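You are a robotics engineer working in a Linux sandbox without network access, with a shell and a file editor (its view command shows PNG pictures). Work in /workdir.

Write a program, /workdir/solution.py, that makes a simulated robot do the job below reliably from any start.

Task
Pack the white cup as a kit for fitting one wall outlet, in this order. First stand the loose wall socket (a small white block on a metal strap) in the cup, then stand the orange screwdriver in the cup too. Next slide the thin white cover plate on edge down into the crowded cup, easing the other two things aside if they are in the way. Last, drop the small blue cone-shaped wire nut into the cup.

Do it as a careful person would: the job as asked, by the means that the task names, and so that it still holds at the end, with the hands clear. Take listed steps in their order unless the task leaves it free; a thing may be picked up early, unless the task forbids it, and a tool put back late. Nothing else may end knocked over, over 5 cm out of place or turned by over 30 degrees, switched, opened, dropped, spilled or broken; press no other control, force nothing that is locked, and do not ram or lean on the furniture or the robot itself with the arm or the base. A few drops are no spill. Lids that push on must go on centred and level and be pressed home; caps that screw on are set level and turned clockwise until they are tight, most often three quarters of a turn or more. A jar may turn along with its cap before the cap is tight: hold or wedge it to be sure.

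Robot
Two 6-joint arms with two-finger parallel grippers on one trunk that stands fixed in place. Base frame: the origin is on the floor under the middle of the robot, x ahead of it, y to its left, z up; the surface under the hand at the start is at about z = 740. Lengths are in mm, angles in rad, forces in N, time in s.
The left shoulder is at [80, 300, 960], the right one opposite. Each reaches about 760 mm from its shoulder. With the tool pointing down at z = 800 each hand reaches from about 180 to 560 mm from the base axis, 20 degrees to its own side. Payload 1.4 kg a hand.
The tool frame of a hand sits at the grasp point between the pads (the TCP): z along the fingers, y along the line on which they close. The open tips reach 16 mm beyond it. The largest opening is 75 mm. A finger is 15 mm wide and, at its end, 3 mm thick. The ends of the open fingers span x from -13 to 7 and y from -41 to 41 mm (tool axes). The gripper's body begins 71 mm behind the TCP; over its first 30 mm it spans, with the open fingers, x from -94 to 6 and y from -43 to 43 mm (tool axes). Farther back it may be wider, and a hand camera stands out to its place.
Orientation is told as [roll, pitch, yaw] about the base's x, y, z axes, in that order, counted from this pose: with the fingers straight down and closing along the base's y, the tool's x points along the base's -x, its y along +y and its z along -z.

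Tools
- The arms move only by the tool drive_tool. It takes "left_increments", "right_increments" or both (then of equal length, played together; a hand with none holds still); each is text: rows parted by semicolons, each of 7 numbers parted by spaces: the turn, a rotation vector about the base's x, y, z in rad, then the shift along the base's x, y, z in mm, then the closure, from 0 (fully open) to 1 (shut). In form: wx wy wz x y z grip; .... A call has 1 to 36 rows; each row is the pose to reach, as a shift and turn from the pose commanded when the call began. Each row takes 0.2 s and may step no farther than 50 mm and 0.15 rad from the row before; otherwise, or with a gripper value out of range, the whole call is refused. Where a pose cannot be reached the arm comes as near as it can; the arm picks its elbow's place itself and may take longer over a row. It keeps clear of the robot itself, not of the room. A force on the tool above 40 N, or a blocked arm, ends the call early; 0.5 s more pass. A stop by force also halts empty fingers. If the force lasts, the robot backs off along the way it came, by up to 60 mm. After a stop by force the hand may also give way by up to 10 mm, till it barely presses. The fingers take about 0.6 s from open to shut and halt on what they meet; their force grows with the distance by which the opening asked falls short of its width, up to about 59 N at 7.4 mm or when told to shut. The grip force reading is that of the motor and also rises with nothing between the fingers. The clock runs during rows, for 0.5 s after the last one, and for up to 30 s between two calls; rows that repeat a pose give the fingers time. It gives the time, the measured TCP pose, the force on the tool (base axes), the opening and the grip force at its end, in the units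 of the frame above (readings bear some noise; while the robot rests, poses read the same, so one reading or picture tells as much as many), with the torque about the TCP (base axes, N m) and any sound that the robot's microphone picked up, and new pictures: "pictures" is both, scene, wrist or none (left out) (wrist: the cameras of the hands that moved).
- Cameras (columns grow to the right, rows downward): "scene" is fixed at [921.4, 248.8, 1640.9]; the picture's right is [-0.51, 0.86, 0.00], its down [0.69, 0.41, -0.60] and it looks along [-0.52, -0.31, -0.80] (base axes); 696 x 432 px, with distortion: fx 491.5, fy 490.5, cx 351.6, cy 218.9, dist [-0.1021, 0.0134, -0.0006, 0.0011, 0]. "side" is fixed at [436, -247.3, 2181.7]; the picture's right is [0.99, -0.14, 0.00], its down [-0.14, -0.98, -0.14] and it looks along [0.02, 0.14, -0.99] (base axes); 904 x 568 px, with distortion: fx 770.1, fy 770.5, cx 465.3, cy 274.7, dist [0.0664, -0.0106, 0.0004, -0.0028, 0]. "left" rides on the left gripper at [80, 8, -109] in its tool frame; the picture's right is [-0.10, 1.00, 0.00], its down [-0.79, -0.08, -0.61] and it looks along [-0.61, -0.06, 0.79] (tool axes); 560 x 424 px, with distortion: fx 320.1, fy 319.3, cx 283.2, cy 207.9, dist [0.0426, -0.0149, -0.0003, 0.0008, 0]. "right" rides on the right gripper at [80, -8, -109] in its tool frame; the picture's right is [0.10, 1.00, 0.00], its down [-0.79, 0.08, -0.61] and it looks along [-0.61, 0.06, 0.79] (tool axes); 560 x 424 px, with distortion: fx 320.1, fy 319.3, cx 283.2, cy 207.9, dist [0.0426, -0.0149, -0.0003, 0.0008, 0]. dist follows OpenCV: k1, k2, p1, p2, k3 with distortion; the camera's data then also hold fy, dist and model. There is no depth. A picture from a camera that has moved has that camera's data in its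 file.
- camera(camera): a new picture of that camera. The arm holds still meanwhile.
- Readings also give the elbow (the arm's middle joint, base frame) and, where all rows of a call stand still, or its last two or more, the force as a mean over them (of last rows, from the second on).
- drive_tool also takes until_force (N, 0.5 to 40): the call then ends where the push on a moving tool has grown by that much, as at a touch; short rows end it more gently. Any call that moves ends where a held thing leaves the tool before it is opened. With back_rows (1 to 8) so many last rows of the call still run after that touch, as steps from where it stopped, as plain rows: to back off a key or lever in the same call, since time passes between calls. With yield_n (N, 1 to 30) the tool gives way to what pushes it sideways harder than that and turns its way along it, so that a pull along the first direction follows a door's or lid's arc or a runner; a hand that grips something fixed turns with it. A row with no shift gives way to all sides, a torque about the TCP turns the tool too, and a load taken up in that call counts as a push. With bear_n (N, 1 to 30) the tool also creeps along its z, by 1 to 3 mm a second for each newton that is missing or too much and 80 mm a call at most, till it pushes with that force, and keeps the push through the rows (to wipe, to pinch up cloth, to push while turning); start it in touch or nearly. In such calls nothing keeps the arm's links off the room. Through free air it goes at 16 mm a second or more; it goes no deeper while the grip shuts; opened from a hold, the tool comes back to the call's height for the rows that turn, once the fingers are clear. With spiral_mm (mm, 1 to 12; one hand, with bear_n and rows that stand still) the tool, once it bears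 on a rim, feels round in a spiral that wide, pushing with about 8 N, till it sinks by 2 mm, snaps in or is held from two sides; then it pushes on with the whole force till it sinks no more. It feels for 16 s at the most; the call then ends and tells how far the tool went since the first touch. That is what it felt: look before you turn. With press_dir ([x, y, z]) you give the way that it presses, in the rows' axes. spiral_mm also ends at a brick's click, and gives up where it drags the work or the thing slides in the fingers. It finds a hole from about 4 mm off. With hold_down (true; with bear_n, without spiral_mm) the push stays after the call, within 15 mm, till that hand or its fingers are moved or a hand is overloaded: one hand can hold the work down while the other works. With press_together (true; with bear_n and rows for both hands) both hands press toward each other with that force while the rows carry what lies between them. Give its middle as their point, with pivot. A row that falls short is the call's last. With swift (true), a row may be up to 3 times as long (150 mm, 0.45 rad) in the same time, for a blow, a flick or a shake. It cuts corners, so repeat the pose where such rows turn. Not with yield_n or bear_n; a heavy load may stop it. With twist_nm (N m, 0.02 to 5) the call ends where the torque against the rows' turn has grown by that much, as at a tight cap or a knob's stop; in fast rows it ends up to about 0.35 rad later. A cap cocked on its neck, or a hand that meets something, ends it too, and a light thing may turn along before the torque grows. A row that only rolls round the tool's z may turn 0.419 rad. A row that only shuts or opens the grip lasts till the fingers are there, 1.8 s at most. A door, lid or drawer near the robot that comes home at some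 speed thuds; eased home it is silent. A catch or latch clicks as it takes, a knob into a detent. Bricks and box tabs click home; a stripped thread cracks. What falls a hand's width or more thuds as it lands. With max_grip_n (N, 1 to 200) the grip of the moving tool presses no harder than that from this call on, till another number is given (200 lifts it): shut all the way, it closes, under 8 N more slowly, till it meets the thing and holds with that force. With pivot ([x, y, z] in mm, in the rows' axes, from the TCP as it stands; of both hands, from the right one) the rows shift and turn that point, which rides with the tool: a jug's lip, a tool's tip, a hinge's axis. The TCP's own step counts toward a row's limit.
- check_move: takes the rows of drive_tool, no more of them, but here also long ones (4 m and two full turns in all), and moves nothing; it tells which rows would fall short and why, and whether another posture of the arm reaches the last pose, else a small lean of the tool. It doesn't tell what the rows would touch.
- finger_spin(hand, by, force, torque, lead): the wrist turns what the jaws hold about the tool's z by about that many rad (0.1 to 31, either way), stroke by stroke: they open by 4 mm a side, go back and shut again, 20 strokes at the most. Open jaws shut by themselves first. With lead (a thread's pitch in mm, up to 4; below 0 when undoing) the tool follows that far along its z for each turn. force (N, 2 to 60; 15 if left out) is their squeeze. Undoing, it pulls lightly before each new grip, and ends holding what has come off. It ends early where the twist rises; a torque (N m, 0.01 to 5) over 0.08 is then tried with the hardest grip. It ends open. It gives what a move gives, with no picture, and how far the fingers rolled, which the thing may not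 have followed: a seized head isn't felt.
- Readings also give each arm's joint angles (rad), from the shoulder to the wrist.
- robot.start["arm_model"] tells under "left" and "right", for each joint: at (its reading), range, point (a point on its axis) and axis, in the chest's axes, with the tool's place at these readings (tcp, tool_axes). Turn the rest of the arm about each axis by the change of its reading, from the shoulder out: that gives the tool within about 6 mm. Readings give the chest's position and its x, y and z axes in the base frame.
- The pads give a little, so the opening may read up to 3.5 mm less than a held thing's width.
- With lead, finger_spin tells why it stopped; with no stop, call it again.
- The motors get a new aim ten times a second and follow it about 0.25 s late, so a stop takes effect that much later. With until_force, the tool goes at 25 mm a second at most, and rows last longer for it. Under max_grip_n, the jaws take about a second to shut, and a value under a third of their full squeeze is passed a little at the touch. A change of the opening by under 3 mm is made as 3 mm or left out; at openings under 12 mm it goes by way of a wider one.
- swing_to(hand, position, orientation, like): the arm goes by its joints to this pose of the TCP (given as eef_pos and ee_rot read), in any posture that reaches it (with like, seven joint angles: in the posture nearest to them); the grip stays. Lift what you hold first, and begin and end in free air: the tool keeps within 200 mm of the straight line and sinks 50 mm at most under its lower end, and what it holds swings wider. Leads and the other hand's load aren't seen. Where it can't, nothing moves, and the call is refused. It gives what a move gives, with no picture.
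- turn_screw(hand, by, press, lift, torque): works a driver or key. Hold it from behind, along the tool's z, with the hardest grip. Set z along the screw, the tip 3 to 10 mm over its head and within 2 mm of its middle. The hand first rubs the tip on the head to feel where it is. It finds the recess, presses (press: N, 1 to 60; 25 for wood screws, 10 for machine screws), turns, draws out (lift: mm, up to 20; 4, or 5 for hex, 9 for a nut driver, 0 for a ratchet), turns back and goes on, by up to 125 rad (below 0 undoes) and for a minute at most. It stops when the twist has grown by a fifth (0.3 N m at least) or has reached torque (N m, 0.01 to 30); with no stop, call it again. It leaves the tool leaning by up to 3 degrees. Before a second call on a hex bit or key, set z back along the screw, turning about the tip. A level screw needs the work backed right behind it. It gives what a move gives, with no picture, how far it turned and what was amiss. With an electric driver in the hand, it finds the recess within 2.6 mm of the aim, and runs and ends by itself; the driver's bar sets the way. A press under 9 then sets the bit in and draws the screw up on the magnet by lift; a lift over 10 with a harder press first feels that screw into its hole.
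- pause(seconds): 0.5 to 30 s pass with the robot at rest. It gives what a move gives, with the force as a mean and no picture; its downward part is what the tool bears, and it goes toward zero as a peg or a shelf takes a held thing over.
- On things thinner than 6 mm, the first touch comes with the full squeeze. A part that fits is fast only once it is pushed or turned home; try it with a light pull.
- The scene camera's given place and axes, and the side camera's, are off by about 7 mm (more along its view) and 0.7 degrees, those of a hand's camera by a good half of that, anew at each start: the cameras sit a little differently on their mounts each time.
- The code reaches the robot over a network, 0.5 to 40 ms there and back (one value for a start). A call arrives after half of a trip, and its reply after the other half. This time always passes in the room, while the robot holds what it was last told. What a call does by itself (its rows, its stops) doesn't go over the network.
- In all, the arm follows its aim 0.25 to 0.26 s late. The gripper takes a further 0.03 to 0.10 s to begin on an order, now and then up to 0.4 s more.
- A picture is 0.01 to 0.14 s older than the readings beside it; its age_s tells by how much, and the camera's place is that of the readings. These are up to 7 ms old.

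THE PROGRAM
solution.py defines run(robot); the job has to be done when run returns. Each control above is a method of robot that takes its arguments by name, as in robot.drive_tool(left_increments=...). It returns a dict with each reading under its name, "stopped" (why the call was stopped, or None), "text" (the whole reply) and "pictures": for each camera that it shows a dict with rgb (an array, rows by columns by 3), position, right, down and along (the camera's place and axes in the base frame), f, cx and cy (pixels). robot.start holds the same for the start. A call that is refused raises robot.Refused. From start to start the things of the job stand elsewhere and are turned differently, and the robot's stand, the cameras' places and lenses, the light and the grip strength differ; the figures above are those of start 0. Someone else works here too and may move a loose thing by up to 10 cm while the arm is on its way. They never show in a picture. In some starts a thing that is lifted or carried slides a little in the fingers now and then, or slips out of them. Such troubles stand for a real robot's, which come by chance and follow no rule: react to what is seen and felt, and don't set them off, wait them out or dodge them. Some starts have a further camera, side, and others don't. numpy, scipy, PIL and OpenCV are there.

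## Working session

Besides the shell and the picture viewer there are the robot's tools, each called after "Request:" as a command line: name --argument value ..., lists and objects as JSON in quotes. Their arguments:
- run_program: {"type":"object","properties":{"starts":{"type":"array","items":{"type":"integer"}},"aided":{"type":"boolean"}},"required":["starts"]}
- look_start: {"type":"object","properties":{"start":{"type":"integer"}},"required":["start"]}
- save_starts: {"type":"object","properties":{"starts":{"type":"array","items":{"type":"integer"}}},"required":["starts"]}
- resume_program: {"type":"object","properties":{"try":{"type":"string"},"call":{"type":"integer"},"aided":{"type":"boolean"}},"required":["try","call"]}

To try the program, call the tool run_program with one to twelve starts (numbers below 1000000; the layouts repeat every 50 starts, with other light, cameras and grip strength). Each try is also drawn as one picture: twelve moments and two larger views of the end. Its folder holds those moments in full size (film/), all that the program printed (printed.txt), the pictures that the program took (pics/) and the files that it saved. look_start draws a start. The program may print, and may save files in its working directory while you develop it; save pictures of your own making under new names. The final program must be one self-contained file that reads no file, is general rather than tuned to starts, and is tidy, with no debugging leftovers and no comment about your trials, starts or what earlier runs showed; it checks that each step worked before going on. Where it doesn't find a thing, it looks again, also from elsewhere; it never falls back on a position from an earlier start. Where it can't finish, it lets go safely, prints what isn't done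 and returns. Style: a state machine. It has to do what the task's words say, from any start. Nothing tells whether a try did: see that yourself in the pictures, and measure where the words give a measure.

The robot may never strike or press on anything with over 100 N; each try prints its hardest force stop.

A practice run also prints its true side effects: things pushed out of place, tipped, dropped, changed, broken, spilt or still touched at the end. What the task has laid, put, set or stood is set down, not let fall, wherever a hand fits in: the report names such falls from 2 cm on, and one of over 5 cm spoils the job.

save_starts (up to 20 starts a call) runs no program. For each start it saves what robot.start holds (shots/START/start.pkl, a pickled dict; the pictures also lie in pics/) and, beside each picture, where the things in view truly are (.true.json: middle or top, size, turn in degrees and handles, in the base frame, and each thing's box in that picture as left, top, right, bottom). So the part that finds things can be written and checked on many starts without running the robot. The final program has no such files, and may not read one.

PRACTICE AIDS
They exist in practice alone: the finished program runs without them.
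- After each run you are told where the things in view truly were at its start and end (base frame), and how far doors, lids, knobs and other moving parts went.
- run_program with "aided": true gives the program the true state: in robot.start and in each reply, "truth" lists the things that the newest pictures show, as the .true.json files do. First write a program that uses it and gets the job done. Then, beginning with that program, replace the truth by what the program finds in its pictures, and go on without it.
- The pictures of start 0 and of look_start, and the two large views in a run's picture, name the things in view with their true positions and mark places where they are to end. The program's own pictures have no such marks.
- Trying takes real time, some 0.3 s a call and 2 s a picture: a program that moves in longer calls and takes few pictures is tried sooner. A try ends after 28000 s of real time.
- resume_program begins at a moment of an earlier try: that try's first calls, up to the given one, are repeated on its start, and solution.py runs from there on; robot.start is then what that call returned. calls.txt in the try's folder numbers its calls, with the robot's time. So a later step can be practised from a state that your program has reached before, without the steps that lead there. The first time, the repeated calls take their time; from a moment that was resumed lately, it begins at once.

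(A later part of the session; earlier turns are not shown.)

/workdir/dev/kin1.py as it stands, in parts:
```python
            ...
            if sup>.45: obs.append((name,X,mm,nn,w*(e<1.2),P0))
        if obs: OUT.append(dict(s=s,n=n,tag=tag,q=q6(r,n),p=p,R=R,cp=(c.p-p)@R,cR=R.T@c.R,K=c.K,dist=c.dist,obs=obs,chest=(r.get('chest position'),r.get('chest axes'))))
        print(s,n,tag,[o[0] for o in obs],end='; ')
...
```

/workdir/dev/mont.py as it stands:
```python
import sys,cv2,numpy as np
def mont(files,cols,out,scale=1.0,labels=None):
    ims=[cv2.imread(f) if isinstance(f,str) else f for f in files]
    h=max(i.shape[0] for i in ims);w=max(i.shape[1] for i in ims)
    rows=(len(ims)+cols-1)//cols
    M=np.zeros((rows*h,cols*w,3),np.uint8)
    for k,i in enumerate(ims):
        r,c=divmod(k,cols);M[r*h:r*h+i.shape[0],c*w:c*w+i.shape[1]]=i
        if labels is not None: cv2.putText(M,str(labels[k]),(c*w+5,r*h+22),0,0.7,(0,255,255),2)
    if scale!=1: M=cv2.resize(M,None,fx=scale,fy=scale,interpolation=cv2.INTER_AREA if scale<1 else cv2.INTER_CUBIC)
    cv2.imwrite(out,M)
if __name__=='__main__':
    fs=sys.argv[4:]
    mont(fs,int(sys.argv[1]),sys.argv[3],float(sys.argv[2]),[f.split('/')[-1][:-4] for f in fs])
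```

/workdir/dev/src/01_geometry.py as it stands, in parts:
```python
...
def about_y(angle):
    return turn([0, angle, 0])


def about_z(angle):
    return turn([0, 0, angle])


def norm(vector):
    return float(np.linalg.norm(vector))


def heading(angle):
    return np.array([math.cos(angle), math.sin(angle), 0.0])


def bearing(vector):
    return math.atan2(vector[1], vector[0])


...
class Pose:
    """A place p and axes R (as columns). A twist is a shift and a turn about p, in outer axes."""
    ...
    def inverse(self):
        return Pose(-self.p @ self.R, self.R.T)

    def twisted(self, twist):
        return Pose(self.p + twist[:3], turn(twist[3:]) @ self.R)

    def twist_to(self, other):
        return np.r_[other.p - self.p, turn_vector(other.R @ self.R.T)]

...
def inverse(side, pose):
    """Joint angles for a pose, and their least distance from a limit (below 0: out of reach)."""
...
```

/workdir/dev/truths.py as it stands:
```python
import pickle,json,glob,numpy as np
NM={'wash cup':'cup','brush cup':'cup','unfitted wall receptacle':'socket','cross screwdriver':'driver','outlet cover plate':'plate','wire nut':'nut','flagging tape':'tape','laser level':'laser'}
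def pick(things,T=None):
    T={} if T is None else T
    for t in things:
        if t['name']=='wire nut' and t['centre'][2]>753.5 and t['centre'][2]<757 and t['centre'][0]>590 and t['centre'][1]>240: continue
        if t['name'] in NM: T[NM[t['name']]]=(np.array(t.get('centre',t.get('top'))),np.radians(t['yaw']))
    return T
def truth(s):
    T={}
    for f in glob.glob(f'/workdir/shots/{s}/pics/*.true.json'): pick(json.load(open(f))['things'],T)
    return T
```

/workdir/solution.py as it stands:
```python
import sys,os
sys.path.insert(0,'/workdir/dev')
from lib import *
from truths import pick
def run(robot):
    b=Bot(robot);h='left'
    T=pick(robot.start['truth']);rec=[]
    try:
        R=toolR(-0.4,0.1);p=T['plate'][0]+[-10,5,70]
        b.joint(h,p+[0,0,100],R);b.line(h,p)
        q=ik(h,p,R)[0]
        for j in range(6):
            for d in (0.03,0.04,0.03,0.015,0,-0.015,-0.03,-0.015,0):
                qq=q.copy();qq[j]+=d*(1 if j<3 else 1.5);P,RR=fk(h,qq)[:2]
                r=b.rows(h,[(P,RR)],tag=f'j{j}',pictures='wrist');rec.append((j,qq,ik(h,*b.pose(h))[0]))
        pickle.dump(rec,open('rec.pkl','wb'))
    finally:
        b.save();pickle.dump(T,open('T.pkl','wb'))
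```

```bash
cd /workdir/dev/src; cat > 02_shapes.py <<'E'


# -------------------------------------------------------------------------------------- shapes
# An outline is an array of rows: point (3), tangent (3), sign, plane. The sign tells whether the
# picture's plane is higher to the left of the tangent (1), to its right (-1), or either (0).
# A long thing's x runs along it, toward the end that goes down into the cup.

LIGHT, WARMTH, GREEN = range(3)


def stroke(start, end, count, sign, plane=LIGHT):
    start, end = np.array(start, float), np.array(end, float)
    points = start + np.outer((np.arange(count) + 0.5) / count, end - start)
    tangent = (end - start) / norm(end - start)
    return np.c_[points, np.tile([*tangent, sign, plane], (count, 1))]


def arc(centre, radius, start, end, count, sign, plane=LIGHT):
    angles = start + (end - start) * (np.arange(count) + 0.5) / count
    cos, sin, zero = np.cos(angles), np.sin(angles), np.zeros(count)
    return np.c_[np.c_[cos, sin, zero] * radius + centre, -sin, cos, zero, zero + sign, zero + plane]


def placed(outline, pose):
    return np.c_[pose @ outline[:, :3], outline[:, 3:6] @ pose.R.T, outline[:, 6:]]


def rounded_box(centre, length, width, radius, sign, spacing):
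    parts = []
    for k in range(4):
        a, b = (length / 2, width / 2) if k % 2 == 0 else (width / 2, length / 2)
        side = stroke([a, radius - b, 0], [a, b - radius, 0],
                      max(2, round(2 * (b - radius) / spacing)), sign)
        corner = arc([a - radius, b - radius, 0], radius, 0, math.pi / 2,
                     int(1.5 * radius / spacing), sign)
        parts.append(placed(np.vstack([side, corner]), Pose(centre, about_z(k * math.pi / 2))))
    return np.vstack(parts)


def flanks(low, high, eye, count, sign, plane=LIGHT):
    """Both flanks of a cone about z, given as (z, radius) at its ends, as the eye sees them."""
    parts = []
    for s in (1, -1):
        angle = bearing(eye) + s * math.acos(min(1.0, low[1] / norm(eye[:2])))
        ends = [heading(angle) * radius + UP * z for z, radius in (low, high)]
        parts.append(stroke(*ends[::s], count, sign, plane))
    return np.vstack(parts)


def collar(z, radius, eye, count, sign, plane=LIGHT):
    """The part of a circle about z that faces the eye; its left is toward +z."""
    return arc(UP * z, radius, bearing(eye) - 1.0, bearing(eye) + 1.0, count, sign, plane)


Z_ALONG_X = Pose(R=about_y(math.pi / 2))
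PLATE_EDGES = np.vstack([rounded_box([0, 0, 0.7], 114, 70, 3, 1, 5.5)]
                        + [rounded_box([x, 0, 1.5], 27, 32, 10, -1, 5) for x in (-19.5, 19.5)])
SOCKET_FACES = np.vstack([rounded_box([x, 0, 11.3], 27.7, 32.6, 3, 1, 3.5) for x in (-19.3, 19.3)])
SOCKET_STRAP = np.vstack([stroke([38 * s, y, 7.2], [51 * s, y, 7.2], 3, 0)
                          for s in (1, -1) for y in (9, -9)]
                         + [stroke([x, -8, 7.2], [x, 8, 7.2], 4, 0) for x in (52, -52)])
CUP_RIM = np.vstack([arc([0, 0, 0], 41.2, 0, 2 * math.pi, 40, -1),
                     arc([0, 0, 0], 49.0, 0, 2 * math.pi, 40, 1)])


def plate_outline(eye):
    return PLATE_EDGES


def socket_outline(eye):
    return np.vstack([SOCKET_FACES, SOCKET_STRAP])


def cup_outline(eye):
    return np.vstack([CUP_RIM, flanks((-100, 40.0), (-25, 43.6), eye, 12, 0)])


def driver_outline(eye):
    eye = Z_ALONG_X.inverse() @ eye
    return placed(np.vstack([
        flanks((-82, 16.5), (-52, 16.5), eye, 8, -1), flanks((-50, 16.0), (-25, 13.0), eye, 7, -1),
        flanks((-96, 14.0), (-88, 15.5), eye, 3, 1, WARMTH),
        flanks((-17, 12.5), (0, 12.5), eye, 5, 1, WARMTH),
        collar(-85, 16.0, eye, 7, -1, WARMTH), collar(-21, 12.7, eye, 7, 1, WARMTH),
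        flanks((15, 3.0), (95, 3.0), eye, 12, 0)]), Z_ALONG_X)


def finger_outline(opening):
    parts = []
    for s in (1, -1):
        tip, knee, root, inner_tip, inner_root = np.array(
            [[7.5, 1.6, 12.5], [7.8, 6.1, -14], [8, 23, -56], [-4.2, -0.7, 12], [-46, 0.5, -35]]
        ) * [1, s, 1] + [0, s * opening / 2, 0]
        parts += [stroke(tip, knee, 8, s), stroke(knee, root, 14, s),
                  stroke(inner_tip, inner_root, 14, -s)]
    return np.vstack(parts)


class Shape:
    """What is known of a thing: its outline, how it rests, and how much room it takes."""

    def __init__(self, outline, height, half, pattern=None, repeat=None):
        self.outline = outline      # as seen from a point in the thing's own axes
        self.height = height        # of its origin when it rests on the table
        self.half = np.array(half)  # half its length and width, and its top over the table
        self.pattern = pattern      # the level part of the outline, to search by
        self.repeat = repeat        # the turn after which it looks the same


SHAPES = {
    'cup': Shape(cup_outline, RIM, (49, 49, 110), CUP_RIM, 1e-3),
    'socket': Shape(socket_outline, TABLE + 12.3, (52, 19, 25), SOCKET_FACES, math.pi),
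    'plate': Shape(plate_outline, TABLE + 3, (57, 35, 6), PLATE_EDGES, math.pi),
    'screwdriver': Shape(driver_outline, TABLE + 15, (102, 17, 32), repeat=2 * math.pi),
    'nut': Shape(None, TABLE + 11, (12, 12, 25)),
}
E
cat > 03_vision.py <<'E'


# -------------------------------------------------------------------------------------- vision

BENCH = np.array([[200.0, -520.0], [800.0, 700.0]])
CELL = 2.0
FAINT_SLOPE = 0.012


def sample(image, pixels):
    pixels = np.atleast_2d(pixels).astype(np.float32)
    flat = pixels.reshape(-1, pixels.shape[-2], 2)
    values = cv2.remap(image, flat[..., 0], flat[..., 1], cv2.INTER_LINEAR)
    return values.reshape(pixels.shape[:-1] + image.shape[2:])


def slopes(plane):
    return np.dstack([cv2.Sobel(plane, cv2.CV_32F, 1, 0), cv2.Sobel(plane, cv2.CV_32F, 0, 1)]) / 8


def directions(slope, faint=FAINT_SLOPE):
    return slope / (np.linalg.norm(slope, axis=-1, keepdims=True) + np.float32(faint))


def camera_pose(picture):
    u, _, v = np.linalg.svd(np.array([picture['right'], picture['down'], picture['along']]).T)
    return Pose(picture['position'], u @ v)


class View:
    """A picture with its lens and its camera's pose."""

    def __init__(self, picture, pose):
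        self.pose = pose
        self.focal = np.array([picture['f'], picture.get('fy', picture['f'])])
        self.middle = np.array([picture['cx'], picture['cy']])
        self.lens = np.array(picture.get('dist', np.zeros(5)), float)
        logs = np.log(cv2.GaussianBlur(picture['rgb'].astype(np.float32), (0, 0), 0.9) + 12)
        red, green, blue = logs.transpose(2, 0, 1)
        self.planes = np.dstack([logs.mean(2), red - blue, green - (red + blue) / 2])
        self.planes -= np.median(self.planes, axis=(0, 1))
        self.slopes = np.dstack([slopes(self.planes[..., LIGHT]),
                                 slopes(cv2.GaussianBlur(self.planes[..., WARMTH], (0, 0), 0.8))])
        self.clear = np.zeros(red.shape, np.float32)
        self.clear[3:-3, 3:-3] = 1

    def project(self, points):
        local = (points - self.pose.p) @ self.pose.R
        depth = np.maximum(local[..., 2], 1.0)
        x, y = np.clip(local[..., 0] / depth, -1.3, 1.3), np.clip(local[..., 1] / depth, -1.3, 1.3)
        k1, k2, p1, p2 = self.lens[:4]
        rr = x * x + y * y
        scale = 1 + k1 * rr + k2 * rr * rr
        return np.stack([x * scale + 2 * p1 * x * y + p2 * (rr + 2 * x * x),
                         y * scale + 2 * p2 * x * y + p1 * (rr + 2 * y * y)],
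                        -1) * self.focal + self.middle

    def ray(self, pixel):
        flat = cv2.undistortPoints(((np.array(pixel, float) - self.middle) / self.focal)
                                   .reshape(1, 1, 2), np.eye(3), self.lens).ravel()
        return self.pose.R @ [*flat, 1]

    def on_level(self, pixel, height):
        ray = self.ray(pixel)
        return self.pose.p + ray * (height - self.pose.p[2]) / min(ray[2], -1e-3)

    def shows(self, points):
        return sample(self.clear, self.project(np.atleast_2d(points))) > 0.9

    def blind(self, points):
        """Leave out the part of the picture that lies behind these points' hull."""
        hull = cv2.convexHull(self.project(points).astype(np.int32))
        cv2.fillConvexPoly(self.clear, hull, 0)
        cv2.polylines(self.clear, [hull], True, 0, 7)

    def edges(self, outline):
        """Where an outline falls in the picture, and the normals to its left."""
        pixels = self.project(outline[:, :3])
        along = self.project(outline[:, :3] + outline[:, 3:6]) - pixels
        along /= np.linalg.norm(along, axis=1, keepdims=True) + 1e-9
        return pixels, np.c_[along[:, 1], -along[:, 0]]

    def agreement(self, outline, pixels, normals, field=None):
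        """The picture's slope across an outline, with the sign that the outline expects."""
        slope = sample(self.slopes if field is None else field, pixels)
        slope = np.where(outline[:, 7:8] == LIGHT, slope[..., :2], slope[..., 2:])
        across = (slope * normals).sum(-1)
        return np.where(outline[:, 6] == 0, np.abs(across), across * outline[:, 6])

    def field(self, blur):
        slope = cv2.GaussianBlur(self.slopes, (0, 0), blur) if blur else self.slopes
        faint = FAINT_SLOPE / (1 + blur)
        return np.dstack([directions(slope[..., :2], faint),
                          directions(slope[..., 2:], 2 * faint)]) * self.clear[..., None]


class Sighting:
    """A fitted pose, the covariance of its twist, and how well the picture bears it out."""

    def __init__(self, pose, covariance, score, share):
        self.pose, self.covariance, self.score, self.share = pose, covariance, score, share


def outline_at(view, outline, pose):
    return placed(outline(pose.inverse() @ view.pose.p), pose)


def slide(view, outline, pose, across, along):
    """Shift a pose, across and along the line of sight, to where its outline fits best."""
    rows = outline_at(view, outline, pose)
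    normals = view.edges(rows)[1]
    sight = pose.p - view.pose.p
    steps = max(2, min(14, round(across * view.focal[0] / norm(sight) / 1.5)))
    axes = [view.pose.R[:, 0] * across, view.pose.R[:, 1] * across, sight / norm(sight) * along]
    grid = np.linspace(-1, 1, 2 * steps + 1)
    shifts = np.array(list(itertools.product(grid, grid, np.linspace(-1, 1, 7)))) @ axes
    pixels = view.project(rows[:, :3] + shifts[:, None])
    signed = view.agreement(rows, pixels, normals, view.field(1.2))
    return pose + shifts[(signed * np.where(rows[:, 6] == 0, 0.4, 1)).sum(1).argmax()]


def fit(view, outline, guess, spread, reaches=(5, 4, 3, 2.5, 2, 2)):
    """Draw a pose onto the picture's edges; spread is how far (mm, rad) the guess may be off."""
    pose, prior = guess, np.diag(np.repeat(spread, 3) ** -2.0)
    for reach in reaches:
        rows = outline_at(view, outline, pose)
        pixels, normals = view.edges(rows)
        offsets = np.arange(-reach, reach + 0.1, 0.25)
        line = pixels + offsets[:, None, None] * normals
        sideways = normals[:, ::-1] * [1.5, -1.5]
        strength = sum(view.agreement(rows, line + k * sideways, normals) for k in (-1, 0, 1)) / 3
        peaks = np.zeros_like(strength)
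        peaks[1:-1] = strength[1:-1] * ((strength[1:-1] >= strength[2:])
                                        & (strength[1:-1] >= strength[:-2]))
        best = (peaks * np.exp(-0.5 * (offsets / reach) ** 2)[:, None]).argmax(0)
        trust = np.clip(peaks[best, np.arange(len(rows))] / 0.02, 0, 1) * view.shows(rows[:, :3])
        trust *= np.where(rows[:, 6] == 0, 0.7, 1) * np.where(rows[:, 7] == LIGHT, 1, 0.7)
        pull = np.stack([((view.project(rows[:, :3] + axis * 0.1) - pixels) * normals).sum(1) * 10
                         for axis in np.eye(3)], 1)
        design = np.c_[pull, np.cross(rows[:, :3] - pose.p, pull)]
        step = np.zeros(6)
        for soft in (reach, reach / 2, 0.7, 0.7):
            weights = trust ** 2 / (1 + ((offsets[best] - design @ step) / soft) ** 2) / 0.7 ** 2
            information = design.T * weights @ design + prior
            step = np.linalg.solve(information, design.T @ (weights * offsets[best])
                                   - prior @ guess.twist_to(pose))
        pose = pose.twisted(step)
    rows = outline_at(view, outline, pose)
    rows = rows[rows[:, 6] != 0]
    shown = view.shows(rows[:, :3])
    score = view.agreement(rows, *view.edges(rows), view.field(0)).sum() / max(shown.sum(), 20)
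    return Sighting(pose, np.linalg.inv(information), score, shown.mean())


def bench_grid(window, height):
    xs, ys = (np.arange(window[0][k], window[1][k], CELL) for k in (0, 1))
    return np.dstack([*np.meshgrid(xs, ys), np.full((len(ys), len(xs)), height)])


def pattern_guesses(view, shape, window, count):
    """Resting poses at which a level pattern best matches the picture, seen from above."""
    height = shape.height + shape.pattern[:, 2].mean()
    margin = shape.half[0] + 10
    grid = bench_grid(window + [[-margin], [margin]], height)
    pixels = view.project(grid)
    clear = cv2.erode(sample(view.clear, pixels), np.ones((3, 3)))
    fineness = view.focal[0] * CELL / max(view.pose.p[2] - height, 60.0)
    light = cv2.GaussianBlur(view.planes[..., LIGHT], (0, 0), max(0.3, fineness / 2))
    field = directions(slopes(cv2.GaussianBlur(sample(light, pixels), (0, 0), 0.7)))
    field = cv2.GaussianBlur(field * clear[..., None], (0, 0), 0.9)
    half = int(margin / CELL)
    best, best_yaw = np.full(clear.shape, -1.0), np.zeros(clear.shape)
    for yaw in np.arange(0, shape.repeat, 7.5 * DEG):
        rows = placed(shape.pattern, Pose(R=about_z(yaw)))
        kernel = np.zeros((2 * half + 1, 2 * half + 1, 2), np.float32)
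        cells = np.round(rows[:, :2] / CELL).astype(int) + half
        np.add.at(kernel, (cells[:, 1], cells[:, 0]), np.c_[-rows[:, 4], rows[:, 3]] * rows[:, 6:7])
        score = sum(cv2.filter2D(field[..., k], -1, kernel[..., k]) for k in (0, 1)) / len(rows)
        best_yaw[score > best] = yaw
        best = np.maximum(best, score)
    best[~inside(grid, window)] = -1
    guesses = []
    for _ in range(count):
        row, column = np.unravel_index(best.argmax(), best.shape)
        guesses.append(Pose([*grid[row, column, :2], shape.height], about_z(best_yaw[row, column])))
        best[max(0, row - 5):row + 6, max(0, column - 5):column + 6] = -1
    return guesses


def inside(points, window):
    return ((points[..., :2] >= window[0]) & (points[..., :2] <= window[1])).all(-1)


COLOURS = {
    'orange': lambda warmth, green: (warmth > 0.5) & (green > -0.2) & (green < 0.04),
    'blue': lambda warmth, green: (warmth < -0.27) & (green < 0.04),
    'red': lambda warmth, green: (warmth > 0.45) & (green < -0.24),
    'green': lambda warmth, green: green > 0.3,
}


def blobs(view, colour, height, window=BENCH):
    """Patches of a colour, each as its place at this height, its area in mm2 and its pixels."""
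    mask = COLOURS[colour](view.planes[..., WARMTH], view.planes[..., GREEN]) & (view.clear > 0)
    mask = cv2.morphologyEx(mask.astype(np.uint8), cv2.MORPH_CLOSE, np.ones((3, 3)))
    count, labels, stats, middles = cv2.connectedComponentsWithStats(mask)
    found = []
    for k in range(1, count):
        place = view.on_level(middles[k], height)
        if stats[k, 4] >= 6 and inside(place, window):
            scale = (place - view.pose.p) @ view.pose.R[:, 2] / view.focal[0]
            found.append((place, stats[k, 4] * scale ** 2, np.argwhere(labels == k)[:, ::-1]))
    return found


def driver_guesses(view, shape, window):
    """Poses that would put the screwdriver's orange cap and collar on two orange patches."""
    patches = [place for place, area, _ in blobs(view, 'orange', shape.height + 4,
                                                 window + [[-100], [100]]) if 25 < area < 1500]
    guesses = []
    for cap, neck in itertools.permutations(patches, 2):
        if 62 < norm(neck - cap) < 112:
            yaw = bearing(neck - cap)
            guesses.append(Pose((cap + neck) / 2 + heading(yaw) * 51 - 4 * UP, about_z(yaw)))
    return guesses[:8]


def nut_sightings(view, shape, window):
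    sightings = []
    for place, area, pixels in blobs(view, 'blue', shape.height, window):
        scale = (place - view.pose.p) @ view.pose.R[:, 2] / view.focal[0]
        extent = 4 * math.sqrt(np.linalg.eigvalsh(np.cov(pixels.T))[1]) * scale
        if 70 < area < 650 and extent < 45:
            score = 0.9 - 0.4 * abs(math.log(area / 280))
            covariance = np.diag([scale + 1, scale + 1, 2, 1, 1, 1]) ** 2
            sightings.append(Sighting(Pose(place), covariance, score, 1.0))
    return sightings


def find(view, name, window=BENCH):
    """Sightings of a thing at rest on the table within a window, the best first."""
    shape = SHAPES[name]
    if name == 'nut':
        sightings = nut_sightings(view, shape, window)
    else:
        guesses = (driver_guesses(view, shape, window) if shape.pattern is None
                   else pattern_guesses(view, shape, window, 4))
        sightings = []
        for guess in guesses:
            distance = norm(guess.p - view.pose.p)
            guess = slide(view, shape.outline, guess, 6 + distance / 200, min(25, 0.1 * distance))
            sightings.append(fit(view, shape.outline, guess, (15, 5 * DEG)))
    return sorted((s for s in sightings if s.share > 0.45), key=lambda s: -s.score)
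E
cat > /workdir/dev/build.py <<'E'
import glob,sys
def source(): return ''.join(open(f).read() for f in sorted(glob.glob('/workdir/dev/src/*.py')))
def build(extra='',out='/workdir/solution.py'): open(out,'w').write(source()+extra)
if __name__=='__main__':
    build(''.join(open(f).read() for f in sys.argv[1:]))
    build('','/workdir/dev/sol.py')
E
cat > /workdir/dev/t_find.py <<'E'
import sys,pickle,time;sys.path.insert(0,'/workdir/dev')
import build;build.build('','/workdir/dev/sol.py')
from sol import *
from truths import truth
np.set_printoptions(precision=2,suppress=True,linewidth=200)
N={'cup':'cup','socket':'socket','plate':'plate','screwdriver':'driver','nut':'nut'}
res={}
t0=time.time()
for s in range(int(sys.argv[1]),int(sys.argv[2])):
    st=pickle.load(open(f'shots/{s}/start.pkl','rb'));T=truth(s)
    for cam in('scene','side'):
        pic=st['pictures'][cam];v=View(pic,camera_pose(pic))
        for n in N:
            S=find(v,n);P=T[N[n]][0]
            ok=[x for x in S if norm((x.pose.p-P)[:2])<35 and (n!='screwdriver' or x.pose.R[:,0]@heading(T['driver'][1])>.9)]
            bad=[x for x in S if x not in ok]
            res.setdefault((n,cam),[]).append((ok[0].score if ok else 0,bad[0].score if bad else 0,s,bad[0].pose.p if bad else None))
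print(time.time()-t0)
for k,r in res.items():
    a=np.array([x[:2] for x in r]);print(k,'true',np.percentile(a[:,0],[0,10,25,50,90]),'false',np.percentile(a[:,1],[50,90,100]),'wins',(a[:,0]>a[:,1]).sum(),[(x[2],round(x[0],2),round(x[1],2),x[3].astype(int).tolist()) for x in r if x[1]>=x[0] and x[1]>.45][:5])
E
cd /workdir; python3 dev/t_find.py 0 40
```

```text
196.99392008781433
('cup', 'scene') true [0.36 0.85 0.88 0.9  0.92] false [0.31 0.35 0.37] wins 40 []
('socket', 'scene') true [0.   0.73 0.87 0.9  0.92] false [0.6  0.67 0.71] wins 38 [(5, 0, np.float64(0.7), [412, -126, 786]), (32, 0, np.float64(0.62), [287, -267, 734])]
('plate', 'scene') true [0.   0.71 0.76 0.89 0.92] false [0.48 0.54 0.84] wins 37 [(10, 0, np.float64(0.84), [381, 3, 713])]
('screwdriver', 'scene') true [0.   0.   0.72 0.82 0.85] false [0.68 0.81 0.83] wins 30 [(4, 0, np.float64(0.78), [230, -366, 737]), (12, np.float64(0.81), np.float64(0.83), [337, -328, 747]), (21, 0, np.float64(0.8), [255, -262, 768]), (30, np.float64(0.38), np.float64(0.57), [206, 750, 776]), (32, np.float64(0.69), np.float64(0.69), [262, -267, 745])]
('nut', 'scene') true [0.   0.58 0.69 0.73 0.83] false [0.   0.   0.74] wins 39 [(10, 0, 0.74, [559, 200, 751])]
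('cup', 'side') true [0.4  0.88 0.9  0.91 0.92] false [0.29 0.34 0.38] wins 40 []
('socket', 'side') true [0.   0.   0.68 0.72 0.84] false [0.56 0.66 0.7 ] wins 34 [(11, 0, np.float64(0.52), [371, 162, 770]), (14, 0, np.float64(0.65), [371, 170, 722]), (15, 0, np.float64(0.54), [371, 187, 717]), (21, 0, np.float64(0.62), [440, 312, 728]), (26, 0, np.float64(0.68), [401, 403, 732])]
('plate', 'side') true [0.   0.88 0.91 0.91 0.93] false [0.45 0.51 0.55] wins 39 []
('screwdriver', 'side') true [0.   0.   0.78 0.85 0.88] false [0.68 0.75 0.83] wins 34 [(11, np.float64(0.65), np.float64(0.67), [281, -238, 728])]
('nut', 'side') true [0.   0.   0.4  0.49 0.72] false [0. 0. 0.] wins 32 []
```

```bash
cd /workdir; python3 - <<'E'
import re
p='dev/src/03_vision.py';s=open(p).read()
s=s.replace("""        self.clear[3:-3, 3:-3] = 1
""","""        self.clear[3:-3, 3:-3] = 1
        self.fields = {}
""")
s=s.replace("""        slope = cv2.GaussianBlur(self.slopes, (0, 0), blur) if blur else self.slopes
        faint = FAINT_SLOPE / (1 + blur)
        return np.dstack([directions(slope[..., :2], faint),
                          directions(slope[..., 2:], 2 * faint)]) * self.clear[..., None]
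""","""        \"\"\"The slopes, each scaled to nearly unit length unless it is faint.\"\"\"
        if blur not in self.fields:
            slope = cv2.GaussianBlur(self.slopes, (0, 0), blur) if blur else self.slopes
            faint = FAINT_SLOPE / (1 + blur)
            both = np.dstack([directions(slope[..., :2], faint),
                              directions(slope[..., 2:], 2 * faint)])
            self.fields[blur] = both * self.clear[..., None]
        return self.fields[blur]
""")
s=s.replace("""    rows = rows[rows[:, 6] != 0]
    shown""","""    shown""")
s=s.replace("return slope / (np.linalg.norm(slope, axis=-1, keepdims=True) + np.float32(faint))","return slope / (np.hypot(slope[..., :1], slope[..., 1:]) + np.float32(faint))")
open(p,'w').write(s)
E
cat > dev/t_drv.py <<'E'
import sys,pickle,time;sys.path.insert(0,'/workdir/dev')
import build;build.build('','/workdir/dev/sol.py')
from sol import *
from mont import mont
import lib
V,off=pickle.load(open('dev/fing.pkl','rb'))
np.set_printoptions(precision=2,suppress=True,linewidth=200)
ims=[]
for s in (4,7,13,17,25):
    T=pickle.load(open(f'runs/004_start{s}/T.pkl','rb'));last=None
    for tag,r in pickle.load(open(f'runs/004_start{s}/log.pkl','rb')):
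        if 'left_eef_pos' in r: last=r
        if tag!='driver' or 'right' not in (r.get('pictures') or {}): continue
        pic=r['pictures']['right'];p,R=lib.pose(last,'right');o=off[(s,'right')]
        v=View(pic,camera_pose(pic)+R@o[:3])
        S=find(v,'screwdriver');print(s,[(round(x.score,2),x.pose.p) for x in S],T['driver'][0])
        P=S[0].pose;a=P.R[:,0];b=np.cross(v.pose.p-P.p,a);b/=norm(b);k=5
        U,W=np.meshgrid(np.arange(-110,40,1/k),np.arange(-22,22,1/k))
        uv=v.project(P.p+U[...,None]*a+W[...,None]*b).astype(np.float32)
        im=cv2.remap((255*(pic['rgb'][:,:,::-1]/255)**.7).astype(np.uint8),uv[...,0],uv[...,1],cv2.INTER_CUBIC)
        for X in outline_at(v,driver_outline,P)[:,:3]:
            d=X-v.pose.p;n=np.cross(a,b);X=v.pose.p+d*((P.p-v.pose.p)@n)/(d@n)-P.p
            cv2.circle(im,(int((X@a+110)*k),int((X@b+22)*k)),2,(0,255,0),-1)
        ims.append(im)
mont(ims[:8],2,'dev/m1.png')
E
python3 dev/t_drv.py
```

```text
4 [(np.float64(0.54), array([ 347.36, -301.62,  760.6 ])), (np.float64(0.44), array([ 242.29, -336.9 ,  747.11]))] [ 348. -294.  755.]
4 [(np.float64(0.77), array([ 344.71, -302.41,  754.17])), (np.float64(0.47), array([ 251.73, -334.92,  774.21]))] [ 348. -294.  755.]
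7 [(np.float64(0.8), array([ 475.74, -333.61,  751.8 ])), (np.float64(0.64), array([ 478.5 , -446.29,  749.01]))] [ 481. -330.  755.]
7 [] [ 481. -330.  755.]Traceback (most recent call last):
  File "/workdir/dev/t_drv.py", line 17, in <module>
    P=S[0].pose;a=P.R[:,0];b=np.cross(v.pose.p-P.p,a);b/=norm(b);k=5
      ~^^^
IndexError: list index out of range
```

View /workdir/dev/m1.png

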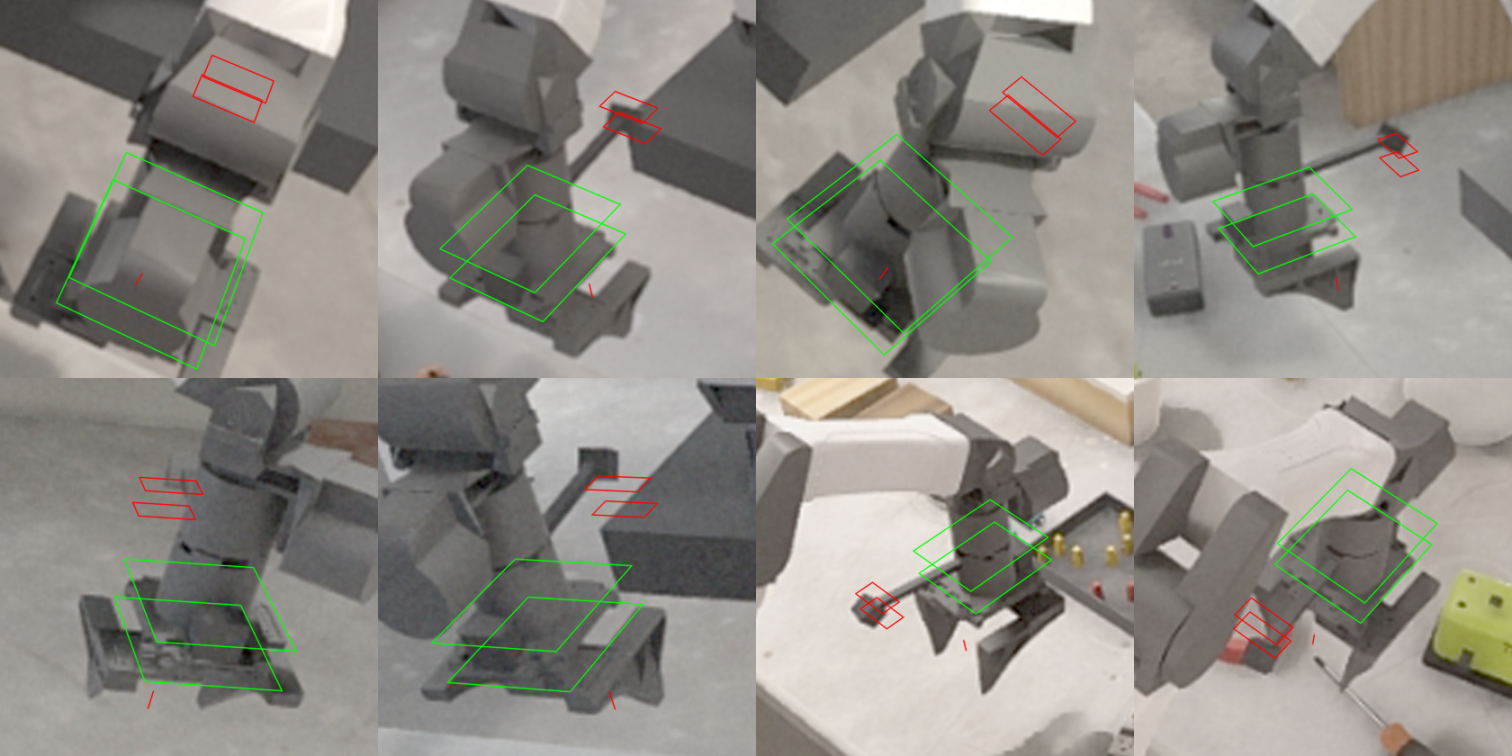

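```bash
cd /workdir; cat > dev/v3.py <<'E'
import sys,pickle,time;sys.path.insert(0,'/workdir/dev')
from sol import *
from mont import mont
ims=[]
for s in (4,7,13,17,25):
    for tag,r in pickle.load(open(f'runs/004_start{s}/log.pkl','rb')):
        if tag!='driver' or 'right' not in (r.get('pictures') or {}): continue
        pic=r['pictures']['right'];v=View(pic,camera_pose(pic));im=pic['rgb'][:,:,::-1].copy()
        for p,a,px in blobs(v,'orange',759):
            cv2.polylines(im,[cv2.convexHull(px.astype(np.int32))],True,(0,255,0));cv2.putText(im,'%d'%a,tuple(px[0].tolist()),0,.6,(0,255,255),2)
        ims.append(im)
mont(ims[:10],4,'dev/m1.png',0.65)
E
python3 dev/v3.py
```

```text
(no output)
```

View /workdir/dev/m1.png

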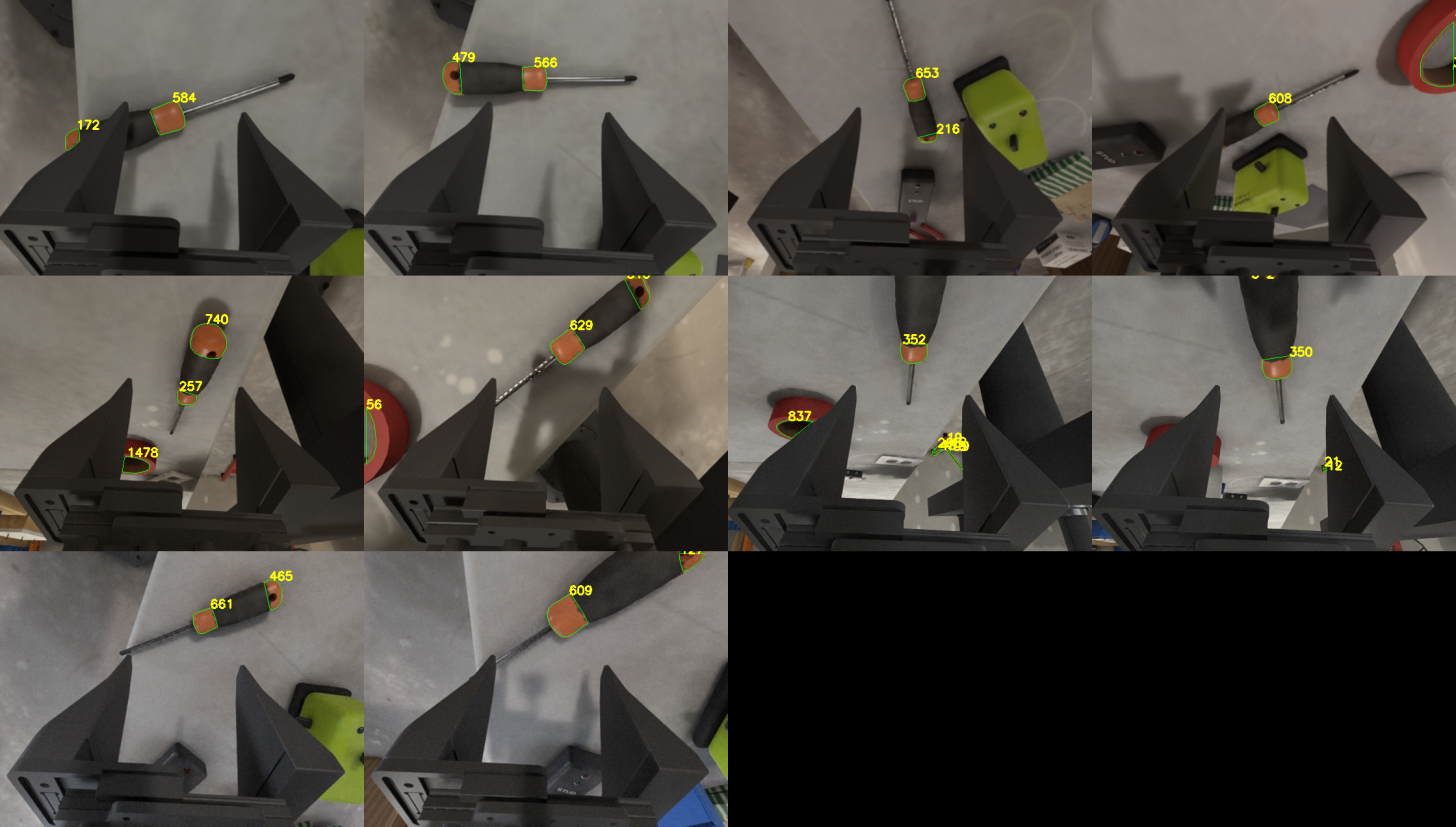

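```bash
cd /workdir; python3 - <<'E'
p='dev/src/03_vision.py';s=open(p).read()
a=s.index('def driver_guesses');b=s.index('def nut_sightings')
s=s[:a]+'''def driver_guesses(view, shape, window):
    """Poses that put the screwdriver's neck on an orange patch and its grip on a dark bar."""
    bar = np.array([[[x, y, 0] for x in range(-68, -20, 6)] for y in (0, 26, -26)], float)
    ranked = []
    for neck, area, _ in blobs(view, 'orange', shape.height + 2, window):
        if 60 < area < 1300:
            poses = [Pose([*neck[:2], shape.height], about_z(yaw))
                     for yaw in np.arange(0, 360, 3) * DEG]
            pixels = view.project(np.array([pose @ bar for pose in poses]))
            light, clear = sample(view.planes, pixels)[..., LIGHT], sample(view.clear, pixels)
            contrast = (light[:, 1:] - light[:, :1]) * clear[:, 1:] * clear[:, :1]
            darkness = np.tanh(2 * contrast).mean((1, 2))
            darkness = sum(np.roll(darkness, k) for k in range(-2, 3))
            for _ in range(2):
                k = darkness.argmax()
                ranked.append((darkness[k], poses[k] @ Pose([8, 0, 0])))
                darkness[np.arange(k - 10, k + 11) % len(poses)] = -9
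    return [pose for dark, pose in sorted(ranked, key=lambda item: -item[0])[:5] if dark > 0.5]


'''+s[b:]
open(p,'w').write(s)
E
python3 dev/t_drv.py
```

```text
4 [(np.float64(0.66), array([ 344.89, -302.14,  751.47])), (np.float64(0.35), array([ 331.48, -312.93,  723.38])), (np.float64(0.31), array([ 238.09, -331.83,  739.49])), (np.float64(0.27), array([ 268.26, -328.37,  769.58]))] [ 348. -294.  755.]
4 [(np.float64(0.66), array([ 344.68, -301.71,  756.56])), (np.float64(0.43), array([ 249.01, -332.69,  766.91])), (np.float64(0.4), array([ 327.1 , -304.01,  713.1 ])), (np.float64(0.33), array([ 242.39, -341.68,  733.28]))] [ 348. -294.  755.]
7 [(np.float64(0.79), array([ 474.57, -333.7 ,  751.43])), (np.float64(0.63), array([ 478.44, -447.48,  747.71])), (np.float64(0.38), array([ 474.89, -350.13,  739.07])), (np.float64(0.25), array([ 491.67, -432.31,  728.63]))] [ 481. -330.  755.]
7 [(np.float64(0.71), array([ 469.12, -326.75,  755.74])), (np.float64(0.36), array([ 488.4 , -346.03,  736.69])), (np.float64(0.16), array([ 471.26, -177.84,  780.61])), (np.float64(0.06), array([ 491.16, -156.97,  753.56]))] [ 481. -330.  755.]
13 [(np.float64(0.61), array([ 321.95, -140.37,  767.19])), (np.float64(0.48), array([ 304.01, -224.08,  765.45])), (np.float64(0.39), array([ 319.53, -106.1 ,  726.32])), (np.float64(0.24), array([ 323.04, -219.58,  777.39]))] [ 321. -116.  755.]
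13 [(np.float64(0.76), array([ 318.02, -115.64,  754.17])), (np.float64(0.47), array([ 297.02, -214.94,  772.1 ])), (np.float64(0.32), array([ 322.6 , -135.18,  721.05])), (np.float64(0.21), array([ 312.58, -234.35,  724.39]))] [ 321. -116.  755.]
17 [(np.float64(0.62), array([ 350.44, -322.78,  770.05])), (np.float64(0.31), array([ 350.  , -315.39,  739.45])), (np.float64(0.28), array([ 534.12, -109.39,  741.9 ])), (np.float64(0.25), array([ 521.51, -123.55,  777.03])), (np.float64(0.21), array([233.9 , -34.91, 765.01]))] [ 345. -298.  755.]
17 [(np.float64(0.78), array([ 350.58, -299.88,  755.57])), (np.float64(0.25), array([ 351.67, -312.25,  738.81]))] [ 345. -298.  755.]
25 [(np.float64(0.79), array([ 376.6 , -337.62,  762.56])), (np.float64(0.51), array([ 456.55, -260.63,  750.23])), (np.float64(0.37), array([ 392.24, -324.37,  725.68]))] [ 372. -338.  755.]
25 [(np.float64(0.62), array([ 459.93, -275.6 ,  757.53])), (np.float64(0.49), array([ 371.06, -333.27,  762.92])), (np.float64(0.3), array([ 391.86, -329.79,  744.75]))] [ 372. -338.  755.]
```

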